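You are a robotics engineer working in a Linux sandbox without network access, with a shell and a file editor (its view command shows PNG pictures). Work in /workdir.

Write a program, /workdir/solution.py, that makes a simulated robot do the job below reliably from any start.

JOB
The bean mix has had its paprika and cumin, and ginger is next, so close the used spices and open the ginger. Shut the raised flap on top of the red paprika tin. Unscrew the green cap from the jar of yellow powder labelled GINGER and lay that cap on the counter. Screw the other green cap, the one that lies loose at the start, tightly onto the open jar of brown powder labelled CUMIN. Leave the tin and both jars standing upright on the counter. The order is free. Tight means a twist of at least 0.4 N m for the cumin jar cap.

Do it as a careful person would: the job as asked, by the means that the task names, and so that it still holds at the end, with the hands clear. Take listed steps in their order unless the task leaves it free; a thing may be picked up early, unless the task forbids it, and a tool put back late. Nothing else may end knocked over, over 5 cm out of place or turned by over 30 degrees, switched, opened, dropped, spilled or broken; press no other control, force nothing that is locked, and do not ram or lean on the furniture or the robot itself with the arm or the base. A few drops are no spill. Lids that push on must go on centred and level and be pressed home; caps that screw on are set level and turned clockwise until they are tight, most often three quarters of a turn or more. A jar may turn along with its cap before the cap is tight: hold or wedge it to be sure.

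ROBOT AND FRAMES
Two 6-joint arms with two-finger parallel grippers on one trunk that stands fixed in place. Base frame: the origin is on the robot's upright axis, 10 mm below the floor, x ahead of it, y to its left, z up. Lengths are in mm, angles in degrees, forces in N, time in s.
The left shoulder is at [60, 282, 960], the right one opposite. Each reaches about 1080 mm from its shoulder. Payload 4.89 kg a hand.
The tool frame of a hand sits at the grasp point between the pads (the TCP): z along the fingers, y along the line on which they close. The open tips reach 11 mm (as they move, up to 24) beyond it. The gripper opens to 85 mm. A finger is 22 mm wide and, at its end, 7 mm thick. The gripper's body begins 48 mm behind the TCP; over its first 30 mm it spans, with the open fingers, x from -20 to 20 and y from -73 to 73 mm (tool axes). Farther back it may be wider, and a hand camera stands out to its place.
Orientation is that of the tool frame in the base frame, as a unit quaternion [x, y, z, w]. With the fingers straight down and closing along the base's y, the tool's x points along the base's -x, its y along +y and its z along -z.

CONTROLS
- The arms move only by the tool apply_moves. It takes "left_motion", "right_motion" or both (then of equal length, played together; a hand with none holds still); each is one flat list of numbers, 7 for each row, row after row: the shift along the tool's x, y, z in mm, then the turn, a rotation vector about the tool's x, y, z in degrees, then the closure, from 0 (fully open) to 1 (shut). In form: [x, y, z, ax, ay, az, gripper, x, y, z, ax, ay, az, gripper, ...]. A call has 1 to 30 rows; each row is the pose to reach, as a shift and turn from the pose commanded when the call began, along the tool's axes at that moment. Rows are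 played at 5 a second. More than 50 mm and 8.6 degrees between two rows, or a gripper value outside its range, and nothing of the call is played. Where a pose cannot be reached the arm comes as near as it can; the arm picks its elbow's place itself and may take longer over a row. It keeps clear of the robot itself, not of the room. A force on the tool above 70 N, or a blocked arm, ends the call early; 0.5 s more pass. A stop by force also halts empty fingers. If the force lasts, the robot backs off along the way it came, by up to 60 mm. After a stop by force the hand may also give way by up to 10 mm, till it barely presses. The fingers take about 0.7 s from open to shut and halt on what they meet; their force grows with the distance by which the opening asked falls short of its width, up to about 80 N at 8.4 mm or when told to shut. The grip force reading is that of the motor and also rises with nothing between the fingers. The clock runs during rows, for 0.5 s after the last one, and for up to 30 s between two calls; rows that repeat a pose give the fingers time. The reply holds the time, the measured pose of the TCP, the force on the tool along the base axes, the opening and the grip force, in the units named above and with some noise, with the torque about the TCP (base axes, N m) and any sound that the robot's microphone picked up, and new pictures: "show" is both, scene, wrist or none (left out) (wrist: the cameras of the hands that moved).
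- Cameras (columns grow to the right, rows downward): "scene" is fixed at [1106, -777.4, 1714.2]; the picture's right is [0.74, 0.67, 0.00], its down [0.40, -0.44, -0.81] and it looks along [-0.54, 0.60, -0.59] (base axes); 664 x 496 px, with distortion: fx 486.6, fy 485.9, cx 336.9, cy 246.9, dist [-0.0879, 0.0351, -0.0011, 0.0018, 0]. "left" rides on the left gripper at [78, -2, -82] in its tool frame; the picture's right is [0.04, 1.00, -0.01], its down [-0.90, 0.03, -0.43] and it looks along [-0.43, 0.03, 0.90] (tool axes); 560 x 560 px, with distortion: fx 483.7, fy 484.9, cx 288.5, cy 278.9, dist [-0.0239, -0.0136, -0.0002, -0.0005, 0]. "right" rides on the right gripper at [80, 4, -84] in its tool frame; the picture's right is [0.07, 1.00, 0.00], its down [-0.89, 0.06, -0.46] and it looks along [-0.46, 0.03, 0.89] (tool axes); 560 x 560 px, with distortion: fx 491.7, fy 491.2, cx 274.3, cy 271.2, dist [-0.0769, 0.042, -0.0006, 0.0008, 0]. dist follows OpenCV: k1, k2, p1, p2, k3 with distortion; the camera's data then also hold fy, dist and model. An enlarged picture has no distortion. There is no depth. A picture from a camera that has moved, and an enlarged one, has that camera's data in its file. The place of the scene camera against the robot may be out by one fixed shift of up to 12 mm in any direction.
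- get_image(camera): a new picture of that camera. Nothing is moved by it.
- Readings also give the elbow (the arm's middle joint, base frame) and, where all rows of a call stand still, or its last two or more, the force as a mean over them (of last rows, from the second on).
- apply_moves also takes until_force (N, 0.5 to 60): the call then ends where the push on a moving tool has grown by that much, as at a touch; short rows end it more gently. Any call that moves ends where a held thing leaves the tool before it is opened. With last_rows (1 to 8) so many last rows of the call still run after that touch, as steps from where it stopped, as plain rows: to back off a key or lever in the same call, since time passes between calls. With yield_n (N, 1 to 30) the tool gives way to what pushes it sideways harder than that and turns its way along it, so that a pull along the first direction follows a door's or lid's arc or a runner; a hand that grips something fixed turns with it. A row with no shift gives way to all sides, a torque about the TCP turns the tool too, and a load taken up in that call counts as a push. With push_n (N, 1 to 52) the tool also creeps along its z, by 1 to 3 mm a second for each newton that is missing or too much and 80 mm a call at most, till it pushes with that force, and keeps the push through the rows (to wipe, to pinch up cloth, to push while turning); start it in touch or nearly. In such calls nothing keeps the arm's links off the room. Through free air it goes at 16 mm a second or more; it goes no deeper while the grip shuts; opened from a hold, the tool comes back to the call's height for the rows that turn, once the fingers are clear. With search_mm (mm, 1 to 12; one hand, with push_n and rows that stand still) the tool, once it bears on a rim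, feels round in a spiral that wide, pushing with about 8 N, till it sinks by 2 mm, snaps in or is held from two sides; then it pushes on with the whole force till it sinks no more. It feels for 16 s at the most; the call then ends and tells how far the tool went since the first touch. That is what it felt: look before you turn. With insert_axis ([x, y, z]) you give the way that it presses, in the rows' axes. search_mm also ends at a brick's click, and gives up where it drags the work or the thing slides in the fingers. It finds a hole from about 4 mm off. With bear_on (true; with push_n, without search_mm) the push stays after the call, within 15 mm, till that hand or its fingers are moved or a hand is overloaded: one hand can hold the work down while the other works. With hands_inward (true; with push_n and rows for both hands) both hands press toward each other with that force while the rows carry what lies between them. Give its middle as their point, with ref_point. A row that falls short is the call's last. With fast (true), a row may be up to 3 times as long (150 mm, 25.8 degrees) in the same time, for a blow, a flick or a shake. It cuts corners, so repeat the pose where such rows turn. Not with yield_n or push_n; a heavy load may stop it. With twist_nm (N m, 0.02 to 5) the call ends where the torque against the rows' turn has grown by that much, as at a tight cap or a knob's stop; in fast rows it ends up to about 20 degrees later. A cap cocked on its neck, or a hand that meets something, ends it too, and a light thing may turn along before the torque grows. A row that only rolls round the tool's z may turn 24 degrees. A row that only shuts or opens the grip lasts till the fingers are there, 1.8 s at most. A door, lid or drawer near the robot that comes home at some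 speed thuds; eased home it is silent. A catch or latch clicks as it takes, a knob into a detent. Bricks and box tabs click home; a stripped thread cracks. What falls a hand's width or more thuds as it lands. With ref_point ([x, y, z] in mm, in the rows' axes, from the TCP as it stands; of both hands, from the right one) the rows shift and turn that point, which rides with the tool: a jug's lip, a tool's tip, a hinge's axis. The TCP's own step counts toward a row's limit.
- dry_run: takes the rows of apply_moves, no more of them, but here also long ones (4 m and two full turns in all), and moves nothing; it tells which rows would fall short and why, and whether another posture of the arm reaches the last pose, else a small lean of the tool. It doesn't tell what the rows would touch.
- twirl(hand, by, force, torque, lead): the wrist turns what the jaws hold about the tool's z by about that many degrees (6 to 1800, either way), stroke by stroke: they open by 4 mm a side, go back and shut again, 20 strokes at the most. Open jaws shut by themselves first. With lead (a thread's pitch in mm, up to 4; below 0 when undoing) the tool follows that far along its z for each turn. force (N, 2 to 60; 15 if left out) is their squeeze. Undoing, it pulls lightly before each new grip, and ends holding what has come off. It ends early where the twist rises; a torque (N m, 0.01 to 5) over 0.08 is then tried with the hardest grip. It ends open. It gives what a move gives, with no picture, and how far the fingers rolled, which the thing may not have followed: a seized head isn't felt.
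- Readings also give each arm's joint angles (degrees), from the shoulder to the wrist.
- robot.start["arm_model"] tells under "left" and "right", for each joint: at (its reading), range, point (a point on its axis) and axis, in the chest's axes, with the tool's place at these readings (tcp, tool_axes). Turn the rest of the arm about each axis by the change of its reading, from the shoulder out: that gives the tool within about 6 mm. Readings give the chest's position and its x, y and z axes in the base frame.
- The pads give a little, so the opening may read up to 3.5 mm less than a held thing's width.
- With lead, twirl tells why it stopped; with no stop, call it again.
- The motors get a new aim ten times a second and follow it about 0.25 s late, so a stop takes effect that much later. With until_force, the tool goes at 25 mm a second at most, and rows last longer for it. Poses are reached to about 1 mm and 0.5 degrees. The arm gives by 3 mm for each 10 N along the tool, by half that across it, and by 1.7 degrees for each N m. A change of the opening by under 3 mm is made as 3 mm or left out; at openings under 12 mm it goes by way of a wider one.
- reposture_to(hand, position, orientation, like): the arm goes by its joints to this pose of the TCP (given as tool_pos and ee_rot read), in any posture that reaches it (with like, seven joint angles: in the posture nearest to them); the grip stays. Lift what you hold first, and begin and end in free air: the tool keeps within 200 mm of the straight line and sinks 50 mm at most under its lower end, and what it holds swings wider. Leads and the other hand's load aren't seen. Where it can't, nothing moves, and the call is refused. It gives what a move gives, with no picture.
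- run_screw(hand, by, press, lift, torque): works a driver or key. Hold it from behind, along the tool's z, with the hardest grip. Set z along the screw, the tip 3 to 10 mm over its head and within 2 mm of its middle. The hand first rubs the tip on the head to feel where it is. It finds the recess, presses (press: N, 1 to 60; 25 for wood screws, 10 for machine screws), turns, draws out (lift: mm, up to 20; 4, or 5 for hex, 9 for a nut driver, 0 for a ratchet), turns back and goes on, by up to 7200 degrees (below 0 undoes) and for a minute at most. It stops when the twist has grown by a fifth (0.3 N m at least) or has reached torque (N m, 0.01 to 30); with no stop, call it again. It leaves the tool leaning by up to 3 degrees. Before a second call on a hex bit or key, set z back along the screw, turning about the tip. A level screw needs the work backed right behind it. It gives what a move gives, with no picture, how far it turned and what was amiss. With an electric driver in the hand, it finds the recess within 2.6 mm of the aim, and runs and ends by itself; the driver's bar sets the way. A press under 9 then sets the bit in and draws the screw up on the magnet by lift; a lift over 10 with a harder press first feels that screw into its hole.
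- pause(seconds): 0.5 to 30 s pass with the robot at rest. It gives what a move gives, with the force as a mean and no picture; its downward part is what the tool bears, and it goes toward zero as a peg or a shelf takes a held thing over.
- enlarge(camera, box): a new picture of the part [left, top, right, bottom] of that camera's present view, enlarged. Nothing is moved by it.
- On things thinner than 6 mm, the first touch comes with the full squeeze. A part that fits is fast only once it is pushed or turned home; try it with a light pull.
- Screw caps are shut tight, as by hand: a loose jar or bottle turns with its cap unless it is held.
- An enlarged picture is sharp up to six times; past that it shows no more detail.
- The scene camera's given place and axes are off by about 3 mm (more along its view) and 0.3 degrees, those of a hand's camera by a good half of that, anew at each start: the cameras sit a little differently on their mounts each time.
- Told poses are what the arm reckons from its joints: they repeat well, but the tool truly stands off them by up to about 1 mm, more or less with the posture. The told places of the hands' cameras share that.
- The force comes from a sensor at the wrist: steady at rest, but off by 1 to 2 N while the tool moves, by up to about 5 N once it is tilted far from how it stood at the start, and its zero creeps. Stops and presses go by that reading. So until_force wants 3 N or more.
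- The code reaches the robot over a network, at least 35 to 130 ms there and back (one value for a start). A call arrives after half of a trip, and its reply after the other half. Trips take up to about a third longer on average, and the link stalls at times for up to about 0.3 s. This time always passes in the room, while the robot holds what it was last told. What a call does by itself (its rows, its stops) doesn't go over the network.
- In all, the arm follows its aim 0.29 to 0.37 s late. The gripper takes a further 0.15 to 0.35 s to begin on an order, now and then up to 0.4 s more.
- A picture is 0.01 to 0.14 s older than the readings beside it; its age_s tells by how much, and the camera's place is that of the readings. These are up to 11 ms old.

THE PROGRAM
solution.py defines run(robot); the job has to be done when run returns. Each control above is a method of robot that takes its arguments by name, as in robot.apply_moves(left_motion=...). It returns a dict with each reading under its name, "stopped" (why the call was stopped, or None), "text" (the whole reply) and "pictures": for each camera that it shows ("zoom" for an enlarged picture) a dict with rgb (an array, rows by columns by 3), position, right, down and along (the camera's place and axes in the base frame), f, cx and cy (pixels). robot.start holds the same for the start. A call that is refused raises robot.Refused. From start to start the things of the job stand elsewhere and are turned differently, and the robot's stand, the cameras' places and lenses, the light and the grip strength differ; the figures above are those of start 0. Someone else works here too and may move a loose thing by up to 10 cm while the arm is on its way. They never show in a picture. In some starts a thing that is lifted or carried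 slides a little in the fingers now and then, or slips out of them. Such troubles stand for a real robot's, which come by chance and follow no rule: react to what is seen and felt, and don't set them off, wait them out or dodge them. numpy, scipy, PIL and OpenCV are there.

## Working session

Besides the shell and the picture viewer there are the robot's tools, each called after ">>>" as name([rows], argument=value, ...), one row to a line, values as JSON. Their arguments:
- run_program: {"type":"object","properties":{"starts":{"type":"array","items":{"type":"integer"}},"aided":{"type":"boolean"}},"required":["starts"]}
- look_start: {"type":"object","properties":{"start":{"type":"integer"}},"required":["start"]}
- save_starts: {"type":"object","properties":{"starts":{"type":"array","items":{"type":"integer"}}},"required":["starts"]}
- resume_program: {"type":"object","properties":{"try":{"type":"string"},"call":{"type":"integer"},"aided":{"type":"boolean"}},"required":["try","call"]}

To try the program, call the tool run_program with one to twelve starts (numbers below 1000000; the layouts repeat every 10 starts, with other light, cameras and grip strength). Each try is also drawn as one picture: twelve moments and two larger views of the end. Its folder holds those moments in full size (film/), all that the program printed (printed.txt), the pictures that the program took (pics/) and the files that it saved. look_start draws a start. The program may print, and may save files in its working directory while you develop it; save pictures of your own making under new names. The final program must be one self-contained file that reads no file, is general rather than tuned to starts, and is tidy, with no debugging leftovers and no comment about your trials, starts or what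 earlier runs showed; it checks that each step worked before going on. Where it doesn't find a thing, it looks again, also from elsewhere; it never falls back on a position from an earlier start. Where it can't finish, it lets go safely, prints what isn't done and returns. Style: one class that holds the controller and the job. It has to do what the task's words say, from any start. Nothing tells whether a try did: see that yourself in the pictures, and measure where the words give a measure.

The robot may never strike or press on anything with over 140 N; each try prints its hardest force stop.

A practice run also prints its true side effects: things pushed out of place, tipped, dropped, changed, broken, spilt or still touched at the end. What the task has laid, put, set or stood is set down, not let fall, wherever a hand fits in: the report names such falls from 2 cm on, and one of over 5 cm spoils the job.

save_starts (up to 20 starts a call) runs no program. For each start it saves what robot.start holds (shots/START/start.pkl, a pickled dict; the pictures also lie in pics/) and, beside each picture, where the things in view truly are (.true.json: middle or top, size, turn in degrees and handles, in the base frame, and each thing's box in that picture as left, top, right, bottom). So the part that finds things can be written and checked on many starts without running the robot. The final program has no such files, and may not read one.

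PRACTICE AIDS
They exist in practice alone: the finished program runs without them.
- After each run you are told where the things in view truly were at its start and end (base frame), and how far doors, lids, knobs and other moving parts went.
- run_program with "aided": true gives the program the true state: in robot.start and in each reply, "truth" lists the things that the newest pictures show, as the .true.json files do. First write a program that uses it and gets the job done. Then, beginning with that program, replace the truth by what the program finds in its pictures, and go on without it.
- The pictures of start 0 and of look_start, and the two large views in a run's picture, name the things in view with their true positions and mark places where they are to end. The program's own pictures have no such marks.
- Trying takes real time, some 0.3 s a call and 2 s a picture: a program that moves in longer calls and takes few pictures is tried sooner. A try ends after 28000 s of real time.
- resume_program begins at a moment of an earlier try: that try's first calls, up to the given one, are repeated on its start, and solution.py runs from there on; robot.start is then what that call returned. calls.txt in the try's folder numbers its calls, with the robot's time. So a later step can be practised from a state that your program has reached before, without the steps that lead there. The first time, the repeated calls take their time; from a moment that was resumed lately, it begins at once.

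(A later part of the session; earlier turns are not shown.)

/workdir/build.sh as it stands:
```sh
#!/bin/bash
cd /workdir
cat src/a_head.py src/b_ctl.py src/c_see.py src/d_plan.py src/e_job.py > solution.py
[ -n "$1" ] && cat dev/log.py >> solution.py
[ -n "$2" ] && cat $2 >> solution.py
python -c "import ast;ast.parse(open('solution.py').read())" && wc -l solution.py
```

```bash
cd /workdir && cat src/d_plan.py
```

```text
    # ------------------------------------------------------------------------------ planning

    def bulk(self, name):
        """Top and radius of an upright cylinder that holds a thing."""
        thing = self.things[name]
        if name == "tin":
            return thing["top"] + (33 if thing["open"] else 10) * UP, 36 * thing["scale"]
        return thing["top"], JAR_RADIUS * thing["scale"]

    def distance(self, points, ignore=None):
        """How far points are from all that stands on the counter, one thing of the job left out."""
        cells = (points - [MAP_X[0], MAP_Y[0], self.counter + MAP_H[0]]) / [CELL, CELL, LAYER]
        gaps = ndimage.map_coordinates(self.gaps, np.moveaxis(cells, -1, 0), order=1, mode="nearest")
        for name in self.things.keys() - {ignore}:
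            top, radius = self.bulk(name)
            beside, above = np.maximum(span(points - top) - radius, 0), np.maximum(points[..., 2] - top[2], 0)
            gaps = np.minimum(gaps, np.hypot(beside, above))
        return gaps

    def room(self, hand, joints, opening, ignore=None):
        """How much room an arm has at each set of joint angles; none where they are out of reach."""
        reached = np.isfinite(joints).all(-1)
        centres, radii = arm_balls(hand, joints[reached], opening, self.lifted.get(hand) == "cap")
        height, inland = centres[..., 2] - self.counter, self.inland(centres)
        counter = np.maximum(height + 3 * (height - radii) + 20, -inland - 40)  # its top is known well: less will do
        cupboards = np.maximum(220 - inland, 470 - height)
        gaps = np.min([self.distance(centres, ignore), counter, cupboards], axis=0)
        other = OTHER[hand]
        if other in self.way_out:
            for centre, radius in zip(*arm_balls(other, self.joints(other), self.width(other))):
                gaps = np.minimum(gaps, np.linalg.norm(centres - centre, axis=-1) - radius)
        room = np.full(reached.shape, -np.inf)
        room[reached] = (gaps - radii).min(-1)
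        return room

    def route(self, hand, goal):
        """Joint angles to pass on a short way to the goal that keeps well off everything."""
        def asides(joints):
            place, axes, _ = arm_at(hand, joints)
            back = unit((ARM_FOOT * MIRROR[hand] - place) * LEVEL)
            offsets = combinations((0, 40, 120, 260), (0, 50, 100, 160, 240))[1:] @ [back, UP]
            found = joints_for(hand, place + offsets, axes, np.sign(joints[4]))
            return [joints, *found[np.isfinite(found[:, 0])]]

        start, best = self.joints(hand), (-np.inf, None)
        routes = [[first, second, goal] for first in asides(start) for second in asides(goal)]
        paths = [spaced(hand, [start, *route], 8.0) for route in routes]
        for route, path in sorted(zip(routes, paths), key=lambda pair: len(pair[1])):
            room = self.room(hand, path, self.width(hand))
            growth = 1.5 * np.arange(len(path))
            spare = (room - np.minimum(30, np.minimum(room[0] + growth, room[-1] + growth[::-1]))).min()
            if spare > -2:
                return route
            if spare > best[0] and room.min() >= min(LEAST_ROOM, room[0] - 1, room[-1] - 1):
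                best = spare, route
        if best[1] is None:
            raise RuntimeError("there is no free way for the arm")
        return best[1]

    def cost_of(self, hand, places, axes, opening, ignore=None):
        """The toll of each of several rows of poses."""
        return toll(self.room(hand, joints_for(hand, places, axes), opening, ignore).min(-1))

    def grip_costs(self, name, hand, grip, feet):
        """For a jar at each of the feet and each azimuth: what it costs to take or leave it, and to carry it past."""
        entering, passing = [], []
        free = self.distance(feet + 4 * UP, name) - JAR_RADIUS
        for azimuth in GRIP_AZIMUTHS:
            place, axes = jar_grip_pose(feet, azimuth, grip)
            joints = [joints_for(hand, place - d * axes[:, 2], axes, grip[2]) for d in np.linspace(0, JAR_STANDOFF, 4)]
            entering.append(toll(self.room(hand, np.array(joints), JAR_OPENING, name).min(0)))
            raised = joints_for(hand, place + CARRY_HEIGHT * UP, axes, grip[2])
            passing.append(toll(np.minimum(free, self.room(hand, raised, 2 * JAR_RADIUS, name))) / 4)
        overhang = 80 * ramp(self.inland(feet), JAR_RADIUS + 12, 10)
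        return np.dstack(entering), np.dstack(passing) + overhang[..., None]

    def station_costs(self, name, hand, feet):
        """What it costs a hand to turn the cap of a jar at each of the feet."""
        upright = tool_axes(0.0, 90.0, 180.0)
        joints = np.array([joints_for(hand, feet + (JAR_HEIGHT + h) * UP, upright) for h in (10, JAR_HOVER + 4)])
        spun = np.array([joints * [1, 1, 1, 1, 1, 0] + [0, 0, 0, 0, 0, roll] for roll in range(0, 360, 30)])
        cost = toll(self.room(hand, spun, CAP_OPENING, name).min((0, 1)))
        cost += 60 * ramp(np.nan_to_num(joints[1, ..., 2]), 30, 15) + 60 * ramp(self.inland(feet), 50, 30)
        if name == "cumin" and "cap" in self.things:
            cost += 400 * ramp(span(feet - self.things["cap"]["top"]), 110, 60)
        return cost

    def plan_hold(self, name, holders):
        """How to get a jar held where the other hand can turn its cap, or else nearer to that.

        Gives the hand, its grip, the jar's feet and the hand's azimuths on the way, and whether that ends it.
        """
        foot = self.things[name]["top"] * LEVEL + self.counter * UP
        feet = foot + np.stack(np.meshgrid(np.arange(-260.0, 81, 10), np.arange(-400.0, 401, 10), 0, indexing="ij"), -1)[:, :, 0]
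        here = span(feet - foot) == 0
        moved = np.where(here, 0, np.where(self.inland(feet) > JAR_RADIUS + 8, 150, np.inf))
        stations = {hand: self.station_costs(name, OTHER[hand], feet) + moved for hand in holders}
        costs = {(hand, SIDE_GRIP): self.grip_costs(name, hand, SIDE_GRIP, feet) for hand in holders}

        def plan(hand, grip, ending, final):
            entering, passing = costs.get((hand, grip)) or self.grip_costs(name, hand, grip, feet)
            cost, path = cheapest_path(np.where(here[..., None], entering, np.inf), passing, entering + ending[..., None])
            return cost, hand, grip, feet[path[:, 0], path[:, 1]], GRIP_AZIMUTHS[path[:, 2]], final

        plans = [plan(hand, SIDE_GRIP, stations[hand], True) for hand in holders]
        if min(p[0] for p in plans) > 900:
            ready = np.min([stations[hand] + 2 * costs[hand, SIDE_GRIP][0].min(-1) for hand in holders], axis=0)
            plans += [plan(hand, grip, np.where(here, np.inf, ready + extra), False)
                      for hand in HANDS for grip, extra in ((SIDE_GRIP, 500), (STEEP_GRIP, 700))]
        best = min(plans, key=lambda p: p[0])
        if np.isinf(best[0]):
            raise RuntimeError(f"no hand has room to hold the {name}")
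        return best[1:]

    def plan_pick(self, hand, pitches):
        """Cost, place and axes of the best grip of a hand on the loose cap."""
        top = self.things["cap"]["top"]
        azimuth, pitch = combinations(np.arange(0.0, 360, 10), pitches).T
        axes = tool_axes(azimuth, pitch)
        places = top * LEVEL + (self.counter + 3 + lowest_tip(axes, 2 * JAR_RADIUS))[:, None] * UP
        ways = places[:, None] + np.linspace(0, CAP_STANDOFF, 4)[:, None] * UP
        costs = self.cost_of(hand, ways, axes[:, None], CAP_OPENING, "cap") + 2 * (90 - pitch)
        costs += np.abs(np.nan_to_num(joints_for(hand, places, axes)[:, 5])) / 10
        return costs.min(), places[costs.argmin()], axes[costs.argmin()]

    def plan_lay(self, hand):
        """Place and axes at which the hand lays a cap on a free spot nearby."""
        place, axes = self.pose(hand)
        spots = combinations(place[0] + np.arange(-250, 151, 16), place[1] + np.arange(-320, 321, 16), [self.counter])
        handy = [joints_for(h, spots + 100 * UP, tool_axes(0.0, 90.0, 180.0))[:, 0] for h in HANDS]
        spots = spots[(self.inland(spots) > JAR_RADIUS + 10) & np.isfinite(handy).any(0)]
        turned = Rotation.from_rotvec(np.outer(np.arange(-160, 180, 20), UP), degrees=True).as_matrix() @ axes
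        places = spots + (3 + lowest_tip(axes, 2 * JAR_RADIUS)) * UP
        ways = places[:, None, None] + np.linspace(0, CAP_STANDOFF, 3)[:, None] * UP
        costs = self.cost_of(hand, ways, turned[:, None], CAP_OPENING) + np.abs(np.arange(-160, 180, 20)) / 10
        costs += (toll(self.distance(spots + 4 * UP) - JAR_RADIUS - 10) + span(spots - place) / 4
                  + 60 * ramp(self.inland(spots), 70, 30))[:, None]
        if not np.isfinite(costs).any():
            raise RuntimeError("there is no free spot for the cap")
        spot, turn = np.unravel_index(costs.argmin(), costs.shape)
        return places[spot], turned[turn]

    def best_at_tin(self, places, axes, opening, awkward):
        """The hand and the number of the best of several rows of poses at the tin, with the way in and out."""
        ends = places[:, [0, -1]] - FLAP_STANDOFF * axes[:, [0, -1]][..., 2]
        ways = np.hstack([places, ends]), np.hstack([axes, axes[:, [0, -1]]])
        costs = np.array([self.cost_of(hand, *ways, opening, "tin") + awkward for hand in HANDS])
        if np.isinf(costs.min()):
            raise RuntimeError("no hand has room at the flap")
        hand, best = np.unravel_index(costs.argmin(), costs.shape)
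        return HANDS[hand], best

    def plan_fold(self):
        """Hand, opening, places and axes to pinch the flap, by its faces or its sides, and turn it; and its last angle."""
        tin = self.things["tin"]
        across, pitch, roll, last = combinations((90, 0), range(35, 146, 5), (0, 180), FLAP_LEANING - np.array([0, 6, 12])).T
        angles = np.linspace(tin["angle"], last, 12, axis=1)
        axes = swung(tin, angles) @ tool_axes(tin["yaw"] + across, pitch, roll)[:, None]
        places = on_flap(tin, angles, FLAP_LENGTH - 6) - (tip_length(0) - 7) * axes[..., 2]
        hand, best = self.best_at_tin(places, axes, 46, np.abs(pitch - 90) - across + 3 * last - 20 * axes[:, 0, 2, 0])
        return hand, 24 if across[best] else 46, places[best], axes[best], last[best]

    def plan_press(self):
        """Hand, places and axes to lead the leaning flap down by its edge; the last place is on the shut flap's back."""
        tin = self.things["tin"]
        rake, pitch, roll = combinations(range(-35, 36, 5), range(40, 141, 5), (0, 180)).T
        turns = swung(tin, 90 + rake)
        axes, onward = turns @ tool_axes(tin["yaw"] + 90, pitch, roll), turns @ heading(tin["yaw"])
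        lowest = tip_length(0) * axes[..., 2] - 11 * axes[..., 0] * np.sign(axes[:, 2:, 0].round(3))
        arc = on_flap(tin, np.linspace(tin["angle"], 18, 12)) - (lowest + 3 * onward)[:, None]
        back = on_flap(tin, 0.0, 17) - lowest - 7 * onward * np.where(rake > 0, -1, 1)[:, None]
        places = np.hstack([arc, back[:, None]])
        axes = np.repeat(axes[:, None], places.shape[1], axis=1)
        hand, best = self.best_at_tin(places, axes, 0, 7 * np.abs(rake) + np.abs(pitch - 90) - 20 * axes[:, 0, 2, 0])
        return hand, places[best], axes[best]
```

```bash
cd /workdir && cat src/e_job.py; cat dev/log.py; cat dev/lg.sh
```

```text
    # ------------------------------------------------------------------------------ handling

    def withdraw(self, hand):
        """Set down what a hand bears, let go, back off and go to rest."""
        if hand in self.lifted and self.grips(hand):
            if self.lifted[hand] == "cap":
                self.lay_cap(hand, *self.plan_lay(hand))
            else:
                self.touch_down(hand, 2 * CARRY_HEIGHT)
        self.lifted.pop(hand, None)
        if self.closure[hand] == 1 and self.width(hand) > 0.5:
            self.jaws(hand, self.width(hand) + 16)
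        self.back_off(hand)
        self.travel(hand, free_air_joints(hand, REST[1]))
        self.jaws(hand, 85)

    def back_off(self, hand):
        if hand in self.way_out:
            place, axes = self.pose(hand)
            self.glide(hand, place - self.way_out.pop(hand) * axes[:, 2])

    def hold_jar(self, name, holders):
        """Get a jar held by one of the holders; gives that hand, or None if the jar was only moved for that."""
        hand, grip, feet, azimuths, final = self.plan_hold(name, holders)
        places, axes = jar_grip_pose(feet, azimuths, grip)
        self.jaws(hand, JAR_OPENING)
        self.travel(hand, joints_for(hand, places[0] - JAR_STANDOFF * axes[0, :, 2], axes[0], grip[2]))
        self.confirm(name, [self.look(hand)])
        self.reach_in(hand, places[0], axes[0])
        self.grasp(hand)
        if len(places) > 1:
            self.lifted[hand] = name
            places = places + CARRY_HEIGHT * UP
            if (self.glide(hand, places[0], step=3.0) or self.follow({hand: (places, axes)})
                    or not self.touch_down(hand, 2 * CARRY_HEIGHT) or not self.grips(hand)):
                raise RuntimeError(f"the {name} was not brought to its place")
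            del self.lifted[hand]
            self.things[name]["top"] = self.things[name]["top"] + feet[-1] - feet[0]
            if not final:
                return None
            self.jaws(hand, 2 * JAR_RADIUS + 12)
            self.glide(hand, places[-1] - CARRY_HEIGHT * UP, axes[-1])
            self.grasp(hand)
        self.confirm(name, [self.look(hand)])
        return hand

    def hover(self, hand, name):
        """Bring a hand upright over a held jar, rolled so that it has room; gives its place and axes."""
        thing = self.things[name]
        place = thing["top"] + (JAR_HOVER - CAP_TIGHT * (thing["lid"] == "cap")) * UP
        joints = joints_for(hand, place, tool_axes(np.arange(0.0, 360, 15), 90.0))
        costs = np.abs(joints[:, 5] - self.joints(hand)[5]) / 20 - np.minimum(self.room(hand, joints, self.width(hand), name), 30)
        if np.isnan(costs).all():
            raise RuntimeError(f"the {name} is out of reach")
        self.travel(hand, joints[np.nanargmin(costs)])

    def sight(self, hand, name):
        """Centre a hand over a held jar; in views from three rolls the camera's own errors cancel."""
        self.jaws(hand, CAP_OPENING)
        self.hover(hand, name)
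        views = []
        for spin in np.array([120, 0, -120]) * (1 if self.spin(hand) > 0 else -1):
            self.roll(hand, spin - self.spin(hand))
            views.append(self.look(hand))
        self.things[name]["top"][:2] = self.confirm(name, views)[:2]

    def upright(self, hand):
        """The exactly upright axes nearest to those of a hand."""
        return tool_axes(azimuth_of(self.pose(hand)[1][:, 0]), 90.0)

    def pick_cap(self, hand, pitches):
        """Take the loose cap off the counter; gives the TCP's height over its lower rim."""
        cost, place, axes = self.plan_pick(hand, pitches)
        if np.isinf(cost):
            raise RuntimeError("there is no room to take the cap")
        self.jaws(hand, CAP_OPENING)
        self.travel(hand, joints_for(hand, place + CAP_STANDOFF * UP, axes))
        place[:2] = self.confirm("cap", [self.look(hand)])[:2]
        self.reach_in(hand, place, axes)
        if not self.touch_down(hand, 14):
            raise RuntimeError("the counter was not felt beside the cap")
        place[2] = self.pose(hand)[0][2] + 3.5 + lowest_tip(axes, 2 * JAR_RADIUS) - lowest_tip(axes, CAP_OPENING)
        self.glide(hand, place, axes)
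        self.grasp(hand)
        self.lifted[hand] = "cap"
        del self.things["cap"]
        height = self.pose(hand)[0][2] - self.counter
        self.back_off(hand)
        return height

    def lay_cap(self, hand, place, axes):
        self.back_off(hand)
        self.travel(hand, joints_for(hand, place + CAP_STANDOFF * UP, axes))
        self.way_out[hand] = CAP_STANDOFF
        if not self.glide(hand, place + 8 * UP, axes, step=5.0, until_force=6) and not self.touch_down(hand, 20):
            raise RuntimeError("the counter was not felt under the cap")
        del self.lifted[hand]
        self.jaws(hand, CAP_OPENING)

    def regrip(self, hand, name, spin):
        """Let go of a jar's cap, roll to that spin and take it again."""
        self.jaws(hand, 2 * JAR_RADIUS + 11)
        self.roll(hand, spin - self.spin(hand))
        self.glide(hand, np.append(self.things[name]["top"][:2], self.pose(hand)[0][2]), self.upright(hand))
        self.grasp(hand)

    def unscrew(self, hand, name):
        """Unscrew the cap of a held jar and lift it off; gives the TCP's height over its lower rim."""
        jar = self.things[name]
        over_top = tip_length(2 * JAR_RADIUS) - 11
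        self.reach_in(hand, jar["top"] + over_top * UP, self.upright(hand))
        for stroke in range(5):
            self.regrip(hand, name, 160)
            self.roll(hand, -30, step=4.0, lead=THREAD_PITCH)
            self.roll(hand, -290, step=15.0, lead=THREAD_PITCH)
            place = self.pose(hand)[0]
            if stroke and not self.glide(hand, place + 14 * UP, step=1.5, until_force=10):
                break
            self.glide(hand, place)
        else:
            raise RuntimeError(f"the cap of the {name} does not come off")
        self.lifted[hand] = "cap"
        self.way_out[hand] = 6.0
        jar.update(lid="sifter", top=jar["top"] - CAP_TIGHT * UP)
        if not self.grips(hand):
            raise RuntimeError("the cap slipped out")
        return over_top + CAP_HEIGHT

    def seat_cap(self, hand, name, height):
        """Set the held cap level on the thread of a held jar."""
        jar = self.things[name]
        seat = jar["top"] + (height - CAP_HEIGHT + CAP_SEATED) * UP
        self.glide(hand, seat + 16 * UP, self.upright(hand), step=3.0)
        self.way_out[hand] = 22.0
        if self.touch_down(hand, 22) and self.pose(hand)[0][2] > seat[2] + 3:
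            self.play({hand: np.zeros((2, 6))}, push_n=10, search_mm=4)
        if not self.grips(hand) or abs(self.pose(hand)[0][2] - seat[2]) > 4:
            raise RuntimeError("the cap did not go onto the neck")
        del self.lifted[hand]
        jar.update(lid="cap", top=jar["top"] + CAP_TIGHT * UP)

    def tighten(self, hand, name):
        """Turn the seated cap clockwise until the wrist feels that it is tight."""
        for stroke in range(3):
            self.regrip(hand, name, -165)
            idle = self.now[hand + "_torque"][2]
            if stroke == 0 and self.roll(hand, 220, step=10.0, lead=THREAD_PITCH, twist_nm=0.3):
                break
            if self.roll(hand, 140 - self.spin(hand), step=3.0, lead=THREAD_PITCH, twist_nm=0.3):
                break
        for _ in range(20):
            self.play({hand: np.tile([0, 0, 0, 0, 0, 1.2], (3, 1))})
            if abs(self.now[hand + "_torque"][2] - idle) >= TIGHT:
                return
        raise RuntimeError("the cap did not get tight")

    def fold_flap(self):
        """Pinch the upright flap and turn it about its hinge; a push would only slide the light tin away."""
        hand, opening, places, axes, angle = self.plan_fold()
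        self.jaws(hand, opening)
        self.travel(hand, joints_for(hand, places[0] - FLAP_STANDOFF * axes[0, :, 2], axes[0]))
        places = places + (self.confirm("tin", [self.look(hand)]) - self.things["tin"]["top"]) / 2
        self.reach_in(hand, places[0], axes[0])
        self.jaws(hand, 0)
        if self.follow({hand: (places, axes)}, until_force=20):
            raise RuntimeError("the flap did not turn")
        self.things["tin"]["angle"] = angle
        self.jaws(hand, self.width(hand) + 12)
        self.back_off(hand)

    def press_flap(self):
        """Lead the leaning flap down with the fingertips and press it home."""
        hand, places, axes = self.plan_press()
        self.jaws(hand, 0)
        self.travel(hand, joints_for(hand, places[0] - FLAP_STANDOFF * axes[0, :, 2], axes[0]))
        places = places + (self.confirm("tin", [self.look(hand)]) - self.things["tin"]["top"]) * [1, 1, 0.5]
        self.reach_in(hand, places[0] + 5 * UP, axes[0])
        self.heard = ""
        if self.follow({hand: (places[:-1], axes[:-1])}, until_force=15) and "click" not in self.heard:
            raise RuntimeError("the flap did not go down")
        self.glide(hand, places[-2] + 4 * UP, axes[0])
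        for force in (15, 35):
            self.glide(hand, places[-1] + 13 * UP, axes[0])
            if not self.touch_down(hand, 18 + force / 2, force):
                raise RuntimeError("the flap was not felt")
            if "click" in self.heard:
                break

    # ------------------------------------------------------------------------------ the job

    def need(self, name):
        if name not in self.things:
            raise RuntimeError(f"the {name} is not in sight")
        return self.things[name]

    def shut_tin(self):
        self.flap_pressed = False
        if self.need("tin")["angle"] > FLAP_LEANING:
            self.fold_flap()
        self.press_flap()
        self.flap_pressed = True

    def close_cumin(self):
        self.cumin_tight = False
        capped = self.need("cumin")["lid"] == "cap"
        if not capped:
            self.need("cap")
        holders = [OTHER[hand] for hand in HANDS if capped or np.isfinite(self.plan_pick(hand, [90])[0])]
        if not holders:
            hand = min(HANDS, key=lambda h: self.plan_pick(h, SLANTS)[0])
            self.pick_cap(hand, SLANTS)
            return
        holder = self.hold_jar("cumin", holders)
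        if holder is None:
            return
        hand = OTHER[holder]
        self.sight(hand, "cumin")
        height = self.unscrew(hand, "cumin") if capped else self.pick_cap(hand, [90])
        self.hover(hand, "cumin")
        self.seat_cap(hand, "cumin", height)
        self.tighten(hand, "cumin")
        self.withdraw(hand)
        self.confirm("cumin", [self.look(holder)])
        self.cumin_tight = True

    def open_ginger(self):
        if self.need("ginger")["lid"] != "cap":
            self.need("cap")
        holder = self.hold_jar("ginger", HANDS)
        if holder is None:
            return
        hand = OTHER[holder]
        self.sight(hand, "ginger")
        spot = self.plan_lay(hand)
        self.unscrew(hand, "ginger")
        self.lay_cap(hand, *spot)

    def shows(self, name, lid):
        return name in self.things and self.things[name]["lid"] == lid

    def tin_shut(self):
        return self.flap_pressed and self.shows("tin", "tin") and not self.things["tin"]["open"]

    def undone(self):
        """The parts of the job that the last survey does not show done, with the steps that do them."""
        parts = (("shut the paprika tin", self.shut_tin, self.tin_shut()),
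                 ("close the cumin jar", self.close_cumin, self.cumin_tight and self.shows("cumin", "cap")),
                 ("open the ginger jar", self.open_ginger, self.shows("ginger", "sifter") and self.shows("cap", "cap")))
        return {words: step for words, step, done in parts if not done}

    def attempt(self, step, *arguments):
        try:
            step(*arguments)
        except (RuntimeError, self.robot.Refused) as trouble:
            print(f"{step.__name__}: {trouble}")

    def work(self):
        tries = collections.Counter()
        for offset in itertools.cycle(SURVEY_OFFSETS):
            self.attempt(self.survey, offset)
            left = [(words, step) for words, step in self.undone().items() if tries[words] < MOST_TRIES]
            if not left:
                break
            words, step = left[0]
            tries[words] += 1
            self.attempt(step)
            for hand in sorted(HANDS, key=lambda h: -self.joints(h)[4]):
                self.attempt(self.withdraw, hand)
        print("Not done: " + ", ".join(self.undone()) if self.undone() else "All done.")


def run(robot):
    SpiceJob(robot).work()


# ---- dev logging
import sys as _sys, pickle as _pk, time as _time
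np.set_printoptions(precision=1, suppress=True, linewidth=220)
_LOG = open("log.txt", "w"); _SH = []
def _log(*a): print(*a, file=_LOG, flush=True)
def _stack():
    f, n = _sys._getframe(2), []
    while f and f.f_code.co_name not in ("attempt", "work", "run"):
        if not f.f_code.co_name.startswith(("_", "<")): n.append(f.f_code.co_name)
        f = f.f_back
    return "/".join(x for x in n[::-1] if x not in ("play", "follow"))
_call0, _look0, _fit0, _survey0, _hold0, _att0 = SpiceJob.call, SpiceJob.look, fit_lid, SpiceJob.survey, SpiceJob.plan_hold, SpiceJob.attempt
_N = [0]
def _call(self, control, **kw):
    r = _call0(self, control, **kw); n = self.now; st = _stack(); _N[0] += 1
    ex = [l for l in n["text"].split("\n") if l and not l.startswith(("left_", "right_", "chest", "time_s", "left joints", "right joints"))]
    for h in HANDS:
        if (h + "_motion" in kw or kw.get("hand") == h) and ("survey" not in st or r):
            _log(f"{_N[0]:3d} {n['time_s']:6.1f} {st} {h[0]}", n[h + "_tool_pos"], "F", n[h + "_contact_force"], "Tz", n[h + "_torque"][2], "w", n[h + "_grip_width"], "q6", n[h + "_joint angles"][6], " | ".join(ex)[:260].replace("the force on the tool changed by as much as was asked","FORCE"))
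    return r
def _look(self, hand):
    v = _look0(self, hand); _N[0] += 1; v["n"] = _N[0]
    if "survey" not in _stack() or _N[0] < 40:
        _SH.append({**{k: v[k] for k in ("hand", "K", "told", "eye", "axes", "n")}, "rgb": v["rgb"].round().astype(np.uint8), "seen": v["seen"] > 0, "tag": _stack(), "pose": self.pose(hand), "width": self.width(hand),
                "other": self.pose(OTHER[hand]), "counter": self.counter, "edge": self.edge, "cast": dict(self.cast), "things": _pk.loads(_pk.dumps(self.things))})
    return v
def fit_lid(kind, views, pose, spread, *a, **k):
    p, e = _fit0(kind, views, pose, spread, *a, **k)
    _log("      fit", _stack(), kind, [v.get("n") for v in views][:3], "at", p[:4], "shift", (p - pose)[:3], "scale %.3f" % p[4], "ev", [round(float(x), 2) for x in e])
    return p, e
def survey(self, offset):
    t = _time.time(); _survey0(self, offset)
    _log("SURVEY", _N[0], self.now["time_s"], "counter %.1f" % self.counter, "edge %.0f %.3f" % self.edge, {k: v["lid"] for k, v in self.things.items()}, "real %.0f" % (_time.time() - t))
    H = (self.gaps == 0).sum(-1) * LAYER
    _pk.dump(dict(H=H.astype(np.float32), things=self.things, counter=self.counter, edge=self.edge), open("map%03d.pkl" % _N[0], "wb"))
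def _hold(self, name, holders):
    t = _time.time(); r = _hold0(self, name, holders)
    _log("PLAN", name, r[0], r[1], r[2][0], r[3][0], "->", r[2][-1], r[3][-1], len(r[3]), r[4], "real %.0f" % (_time.time() - t))
    return r
def print(*a, **k):
    import builtins
    builtins.print(*a, **k)
    if "file" not in k: _log("PRINT", *a)
SpiceJob.call, SpiceJob.look, SpiceJob.survey, SpiceJob.plan_hold = _call, _look, survey, _hold
def run(robot):
    try: SpiceJob(robot).work()
    finally: _pk.dump(_SH, open("views.pkl", "wb"))
#!/bin/bash
# lg.sh RUNDIR [regex]
grep -E "${2:-.}" $1/log.txt | grep -v find_things | sed -E 's/stopped in row ([0-9]*) \([a-z ]*\): (the force on the tool changed|FORCE).*commanded pose now lies on the row.s line, as far along as the tool got/FORCE \1/; s/stopped in row ([0-9]*) \([a-z ]*\): the torque grew.*measured one/TWIST \1/; s/(close_cumin|open_ginger|shut_tin)\///; s/, / /g' | cut -c1-${3:-220}
```

```bash
cd /workdir && ./build.sh dev
```

```text
1222 solution.py
```

>>> run_program(starts=[30,31,32,33,37])

```text
start 30: the program ran to its end; ended at 737 s after 393 calls; force stops 0; side effects: none; picture: runs/010_start30/film.png
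truly, at the start (base frame, mm): paprika tin sift flap middle [861.0, -205.0, 1010.0], turned to 101.7 degrees (shut 0.0, open 105.0); ginger jar middle [749.0, 74.0, 960.0], turned -167.0 degrees; cumin jar middle [902.0, 216.0, 960.0], turned 154.0 degrees; ginger jar cap middle [749.0, 74.0, 1006.0], turned -167.0 degrees; cumin jar cap middle [802.0, 235.0, 917.0], turned -89.0 degrees
truly, at the end (base frame, mm): paprika tin sift flap middle [869.0, -194.0, 996.0], turned to -0.0 degrees (shut 0.0, open 105.0); ginger jar middle [749.0, 75.0, 960.0], turned -166.0 degrees; cumin jar middle [751.0, 334.0, 960.0], turned 162.0 degrees; cumin jar cap middle [751.0, 334.0, 1006.0], turned 26.0 degrees
truly, parts that move: paprika tin sift flap turns from 0 (shut) to 105 (open) degrees: 101.7 at the start, -0 to 103.3 on the way, -0 at the end; paprika tin pour flap turns from 0 (shut) to 105 (open) degrees: -0 at the start, -0 to -0 on the way, -0 at the end; garlic grinder collar turns from 0 (shut) to 360 (open) degrees: -0 at the start, -0 to -0 on the way, -0 at the end; top drawer slides from 0 (shut) to 475 (open) mm: 0 at the start, 0 to 0 on the way, 0 at the end; second drawer slides from 0 (shut) to 475 (open) mm: 0 at the start, 0 to 0 on the way, 0 at the end; pantry cupboard drawer slides from 0 (shut) to 475 (open) mm: 0 at the start, 0 to 0 on the way, 0 at the end
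open_ginger: the ginger is not as expected
open_ginger: the ginger is not as expected
All done.

start 31: the program ran to its end; ended at 485 s after 255 calls; force stops 0; side effects: none; picture: runs/010_start31/film.png
truly, at the start (base frame, mm): paprika tin sift flap middle [857.0, -268.0, 996.0], turned to 91.6 degrees (shut 0.0, open 105.0); ginger jar middle [852.0, -110.0, 945.0], turned 2.0 degrees; cumin jar middle [809.0, 21.0, 945.0], turned -175.0 degrees; cumin jar cap middle [842.0, 165.0, 902.0], turned -92.0 degrees; paprika tin pour flap middle [875.0, -281.0, 981.0], turned to -0.0 degrees (shut 0.0, open 105.0); ginger jar cap middle [852.0, -110.0, 991.0], turned 2.0 degrees; paprika tin middle [860.0, -270.0, 937.0], turned -36.0 degrees
truly, at the end (base frame, mm): paprika tin sift flap middle [846.0, -259.0, 981.0], turned to -0.0 degrees (shut 0.0, open 105.0); ginger jar middle [852.0, -110.0, 945.0], turned 2.0 degrees; cumin jar middle [810.0, 19.0, 945.0], turned -175.0 degrees
truly, parts that move: paprika tin sift flap turns from 0 (shut) to 105 (open) degrees: 91.6 at the start, -0 to 94.2 on the way, -0 at the end; paprika tin pour flap turns from 0 (shut) to 105 (open) degrees: -0 at the start, -0 to -0 on the way, -0 at the end; garlic grinder collar turns from 0 (shut) to 360 (open) degrees: -0 at the start, -0 to -0 on the way, -0 at the end; top drawer slides from 0 (shut) to 475 (open) mm: 0 at the start, 0 to 0 on the way, 0 at the end; second drawer slides from 0 (shut) to 475 (open) mm: 0 at the start, 0 to 0 on the way, 0 at the end; black pepper grinder collar turns from 0 (shut) to 360 (open) degrees: 0 at the start, 0 to 0 on the way, 0 at the end; crockery cupboard drawer slides from 0 (shut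) to 475 (open) mm: 0 at the start, 0 to 0 on the way, 0 at the end
All done.

start 32: the program ran to its end; ended at 1056 s after 588 calls; force stops 0; side effects: none; picture: runs/010_start32/film.png
truly, at the start (base frame, mm): paprika tin sift flap middle [840.0, -279.0, 1004.0], turned to 83.8 degrees (shut 0.0, open 105.0); ginger jar middle [727.0, -74.0, 953.0], turned -94.0 degrees; cumin jar middle [869.0, -30.0, 953.0], turned 59.0 degrees; ginger jar cap middle [727.0, -74.0, 999.0], turned -94.0 degrees; paprika tin pour flap middle [859.0, -294.0, 990.0], turned to -0.0 degrees (shut 0.0, open 105.0); paprika tin middle [844.0, -282.0, 945.0], turned -39.0 degrees
truly, at the end (base frame, mm): paprika tin sift flap middle [830.0, -271.0, 990.0], turned to -0.0 degrees (shut 0.0, open 105.0); ginger jar middle [727.0, -74.0, 953.0], turned -94.0 degrees; cumin jar middle [800.0, 40.0, 953.0], turned 66.0 degrees
truly, parts that move: paprika tin sift flap turns from 0 (shut) to 105 (open) degrees: 83.8 at the start, -0 to 83.8 on the way, -0 at the end; paprika tin pour flap turns from 0 (shut) to 105 (open) degrees: -0 at the start, -0 to -0 on the way, -0 at the end; garlic grinder collar turns from 0 (shut) to 360 (open) degrees: -0 at the start, -0 to -0 on the way, -0 at the end; top drawer slides from 0 (shut) to 475 (open) mm: 0 at the start, 0 to 0 on the way, 0 at the end; second drawer slides from 0 (shut) to 475 (open) mm: 0 at the start, 0 to 0 on the way, 0 at the end; pantry cupboard drawer slides from 0 (shut) to 475 (open) mm: 0 at the start, 0 to 0 on the way, 0 at the end; third drawer slides from 0 (shut) to 475 (open) mm: 0 at the start, 0 to 0 on the way, 0 at the end
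close_cumin: the cap did not get tight
close_cumin: the cumin is not as expected
close_cumin: it found no way there; nothing moved
close_cumin: the cumin is not as expected
close_cumin: it found no way there; nothing moved
open_ginger: the ginger is not as expected
open_ginger: the ginger is not as expected
open_ginger: the ginger is not as expected
Not done: close the cumin jar

start 33: the program ran to its end; ended at 572 s after 323 calls; force stops 0; side effects: none; picture: runs/010_start33/film.png
truly, at the start (base frame, mm): paprika tin sift flap middle [881.0, -290.0, 996.0], turned to 98.6 degrees (shut 0.0, open 105.0); ginger jar middle [867.0, -121.0, 945.0], turned -48.0 degrees; cumin jar middle [781.0, -51.0, 945.0], turned 74.0 degrees; paprika tin pour flap middle [870.0, -306.0, 981.0], turned to -0.0 degrees (shut 0.0, open 105.0); garlic grinder collar middle [934.0, -398.0, 1000.0], turned to -0.0 degrees (shut 0.0, open 360.0); paprika tin middle [880.0, -291.0, 937.0], turned -124.0 degrees; garlic grinder middle [934.0, -398.0, 956.0], turned -157.0 degrees; ginger jar cap middle [867.0, -121.0, 991.0], turned -48.0 degrees
truly, at the end (base frame, mm): paprika tin sift flap middle [891.0, -275.0, 981.0], turned to -0.0 degrees (shut 0.0, open 105.0); ginger jar middle [837.0, -122.0, 945.0], turned -50.0 degrees; cumin jar middle [801.0, 19.0, 945.0], turned 74.0 degrees
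truly, parts that move: paprika tin sift flap turns from 0 (shut) to 105 (open) degrees: 98.6 at the start, -0 to 100.1 on the way, -0 at the end; paprika tin pour flap turns from 0 (shut) to 105 (open) degrees: -0 at the start, -0 to -0 on the way, -0 at the end; garlic grinder collar turns from 0 (shut) to 360 (open) degrees: -0 at the start, -0 to -0 on the way, -0 at the end; black pepper grinder collar turns from 0 (shut) to 360 (open) degrees: -0 at the start, -0 to -0 on the way, -0 at the end; top drawer slides from 0 (shut) to 475 (open) mm: 0 at the start, 0 to 0 on the way, 0 at the end; second drawer slides from 0 (shut) to 475 (open) mm: 0 at the start, 0 to 0 on the way, 0 at the end
close_cumin: an arm fell short
withdraw: an arm fell short
All done.

start 37: the program ran to its end; ended at 569 s after 309 calls; force stops 0; side effects: none; picture: runs/010_start37/film.png
truly, at the start (base frame, mm): paprika tin sift flap middle [926.0, -239.0, 998.0], turned to 78.2 degrees (shut 0.0, open 105.0); ginger jar middle [865.0, -110.0, 948.0], turned 31.0 degrees; cumin jar middle [954.0, 136.0, 948.0], turned -7.0 degrees
truly, at the end (base frame, mm): paprika tin sift flap middle [918.0, -233.0, 984.0], turned to -0.0 degrees (shut 0.0, open 105.0); ginger jar middle [835.0, -120.0, 948.0], turned 30.0 degrees; cumin jar middle [824.0, 273.0, 948.0], turned -1.0 degrees
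truly, parts that move: paprika tin sift flap turns from 0 (shut) to 105 (open) degrees: 78.2 at the start, -0 to 80.2 on the way, -0 at the end; paprika tin pour flap turns from 0 (shut) to 105 (open) degrees: -0 at the start, -0 to -0 on the way, -0 at the end; garlic grinder collar turns from 0 (shut) to 360 (open) degrees: -0 at the start, -0 to -0 on the way, -0 at the end; top drawer slides from 0 (shut) to 475 (open) mm: 0 at the start, 0 to 0 on the way, 0 at the end; pantry cupboard drawer slides from 0 (shut) to 475 (open) mm: 0 at the start, 0 to 0 on the way, 0 at the end; second drawer slides from 0 (shut) to 475 (open) mm: 0 at the start, 0 to 0 on the way, 0 at the end
All done.
```

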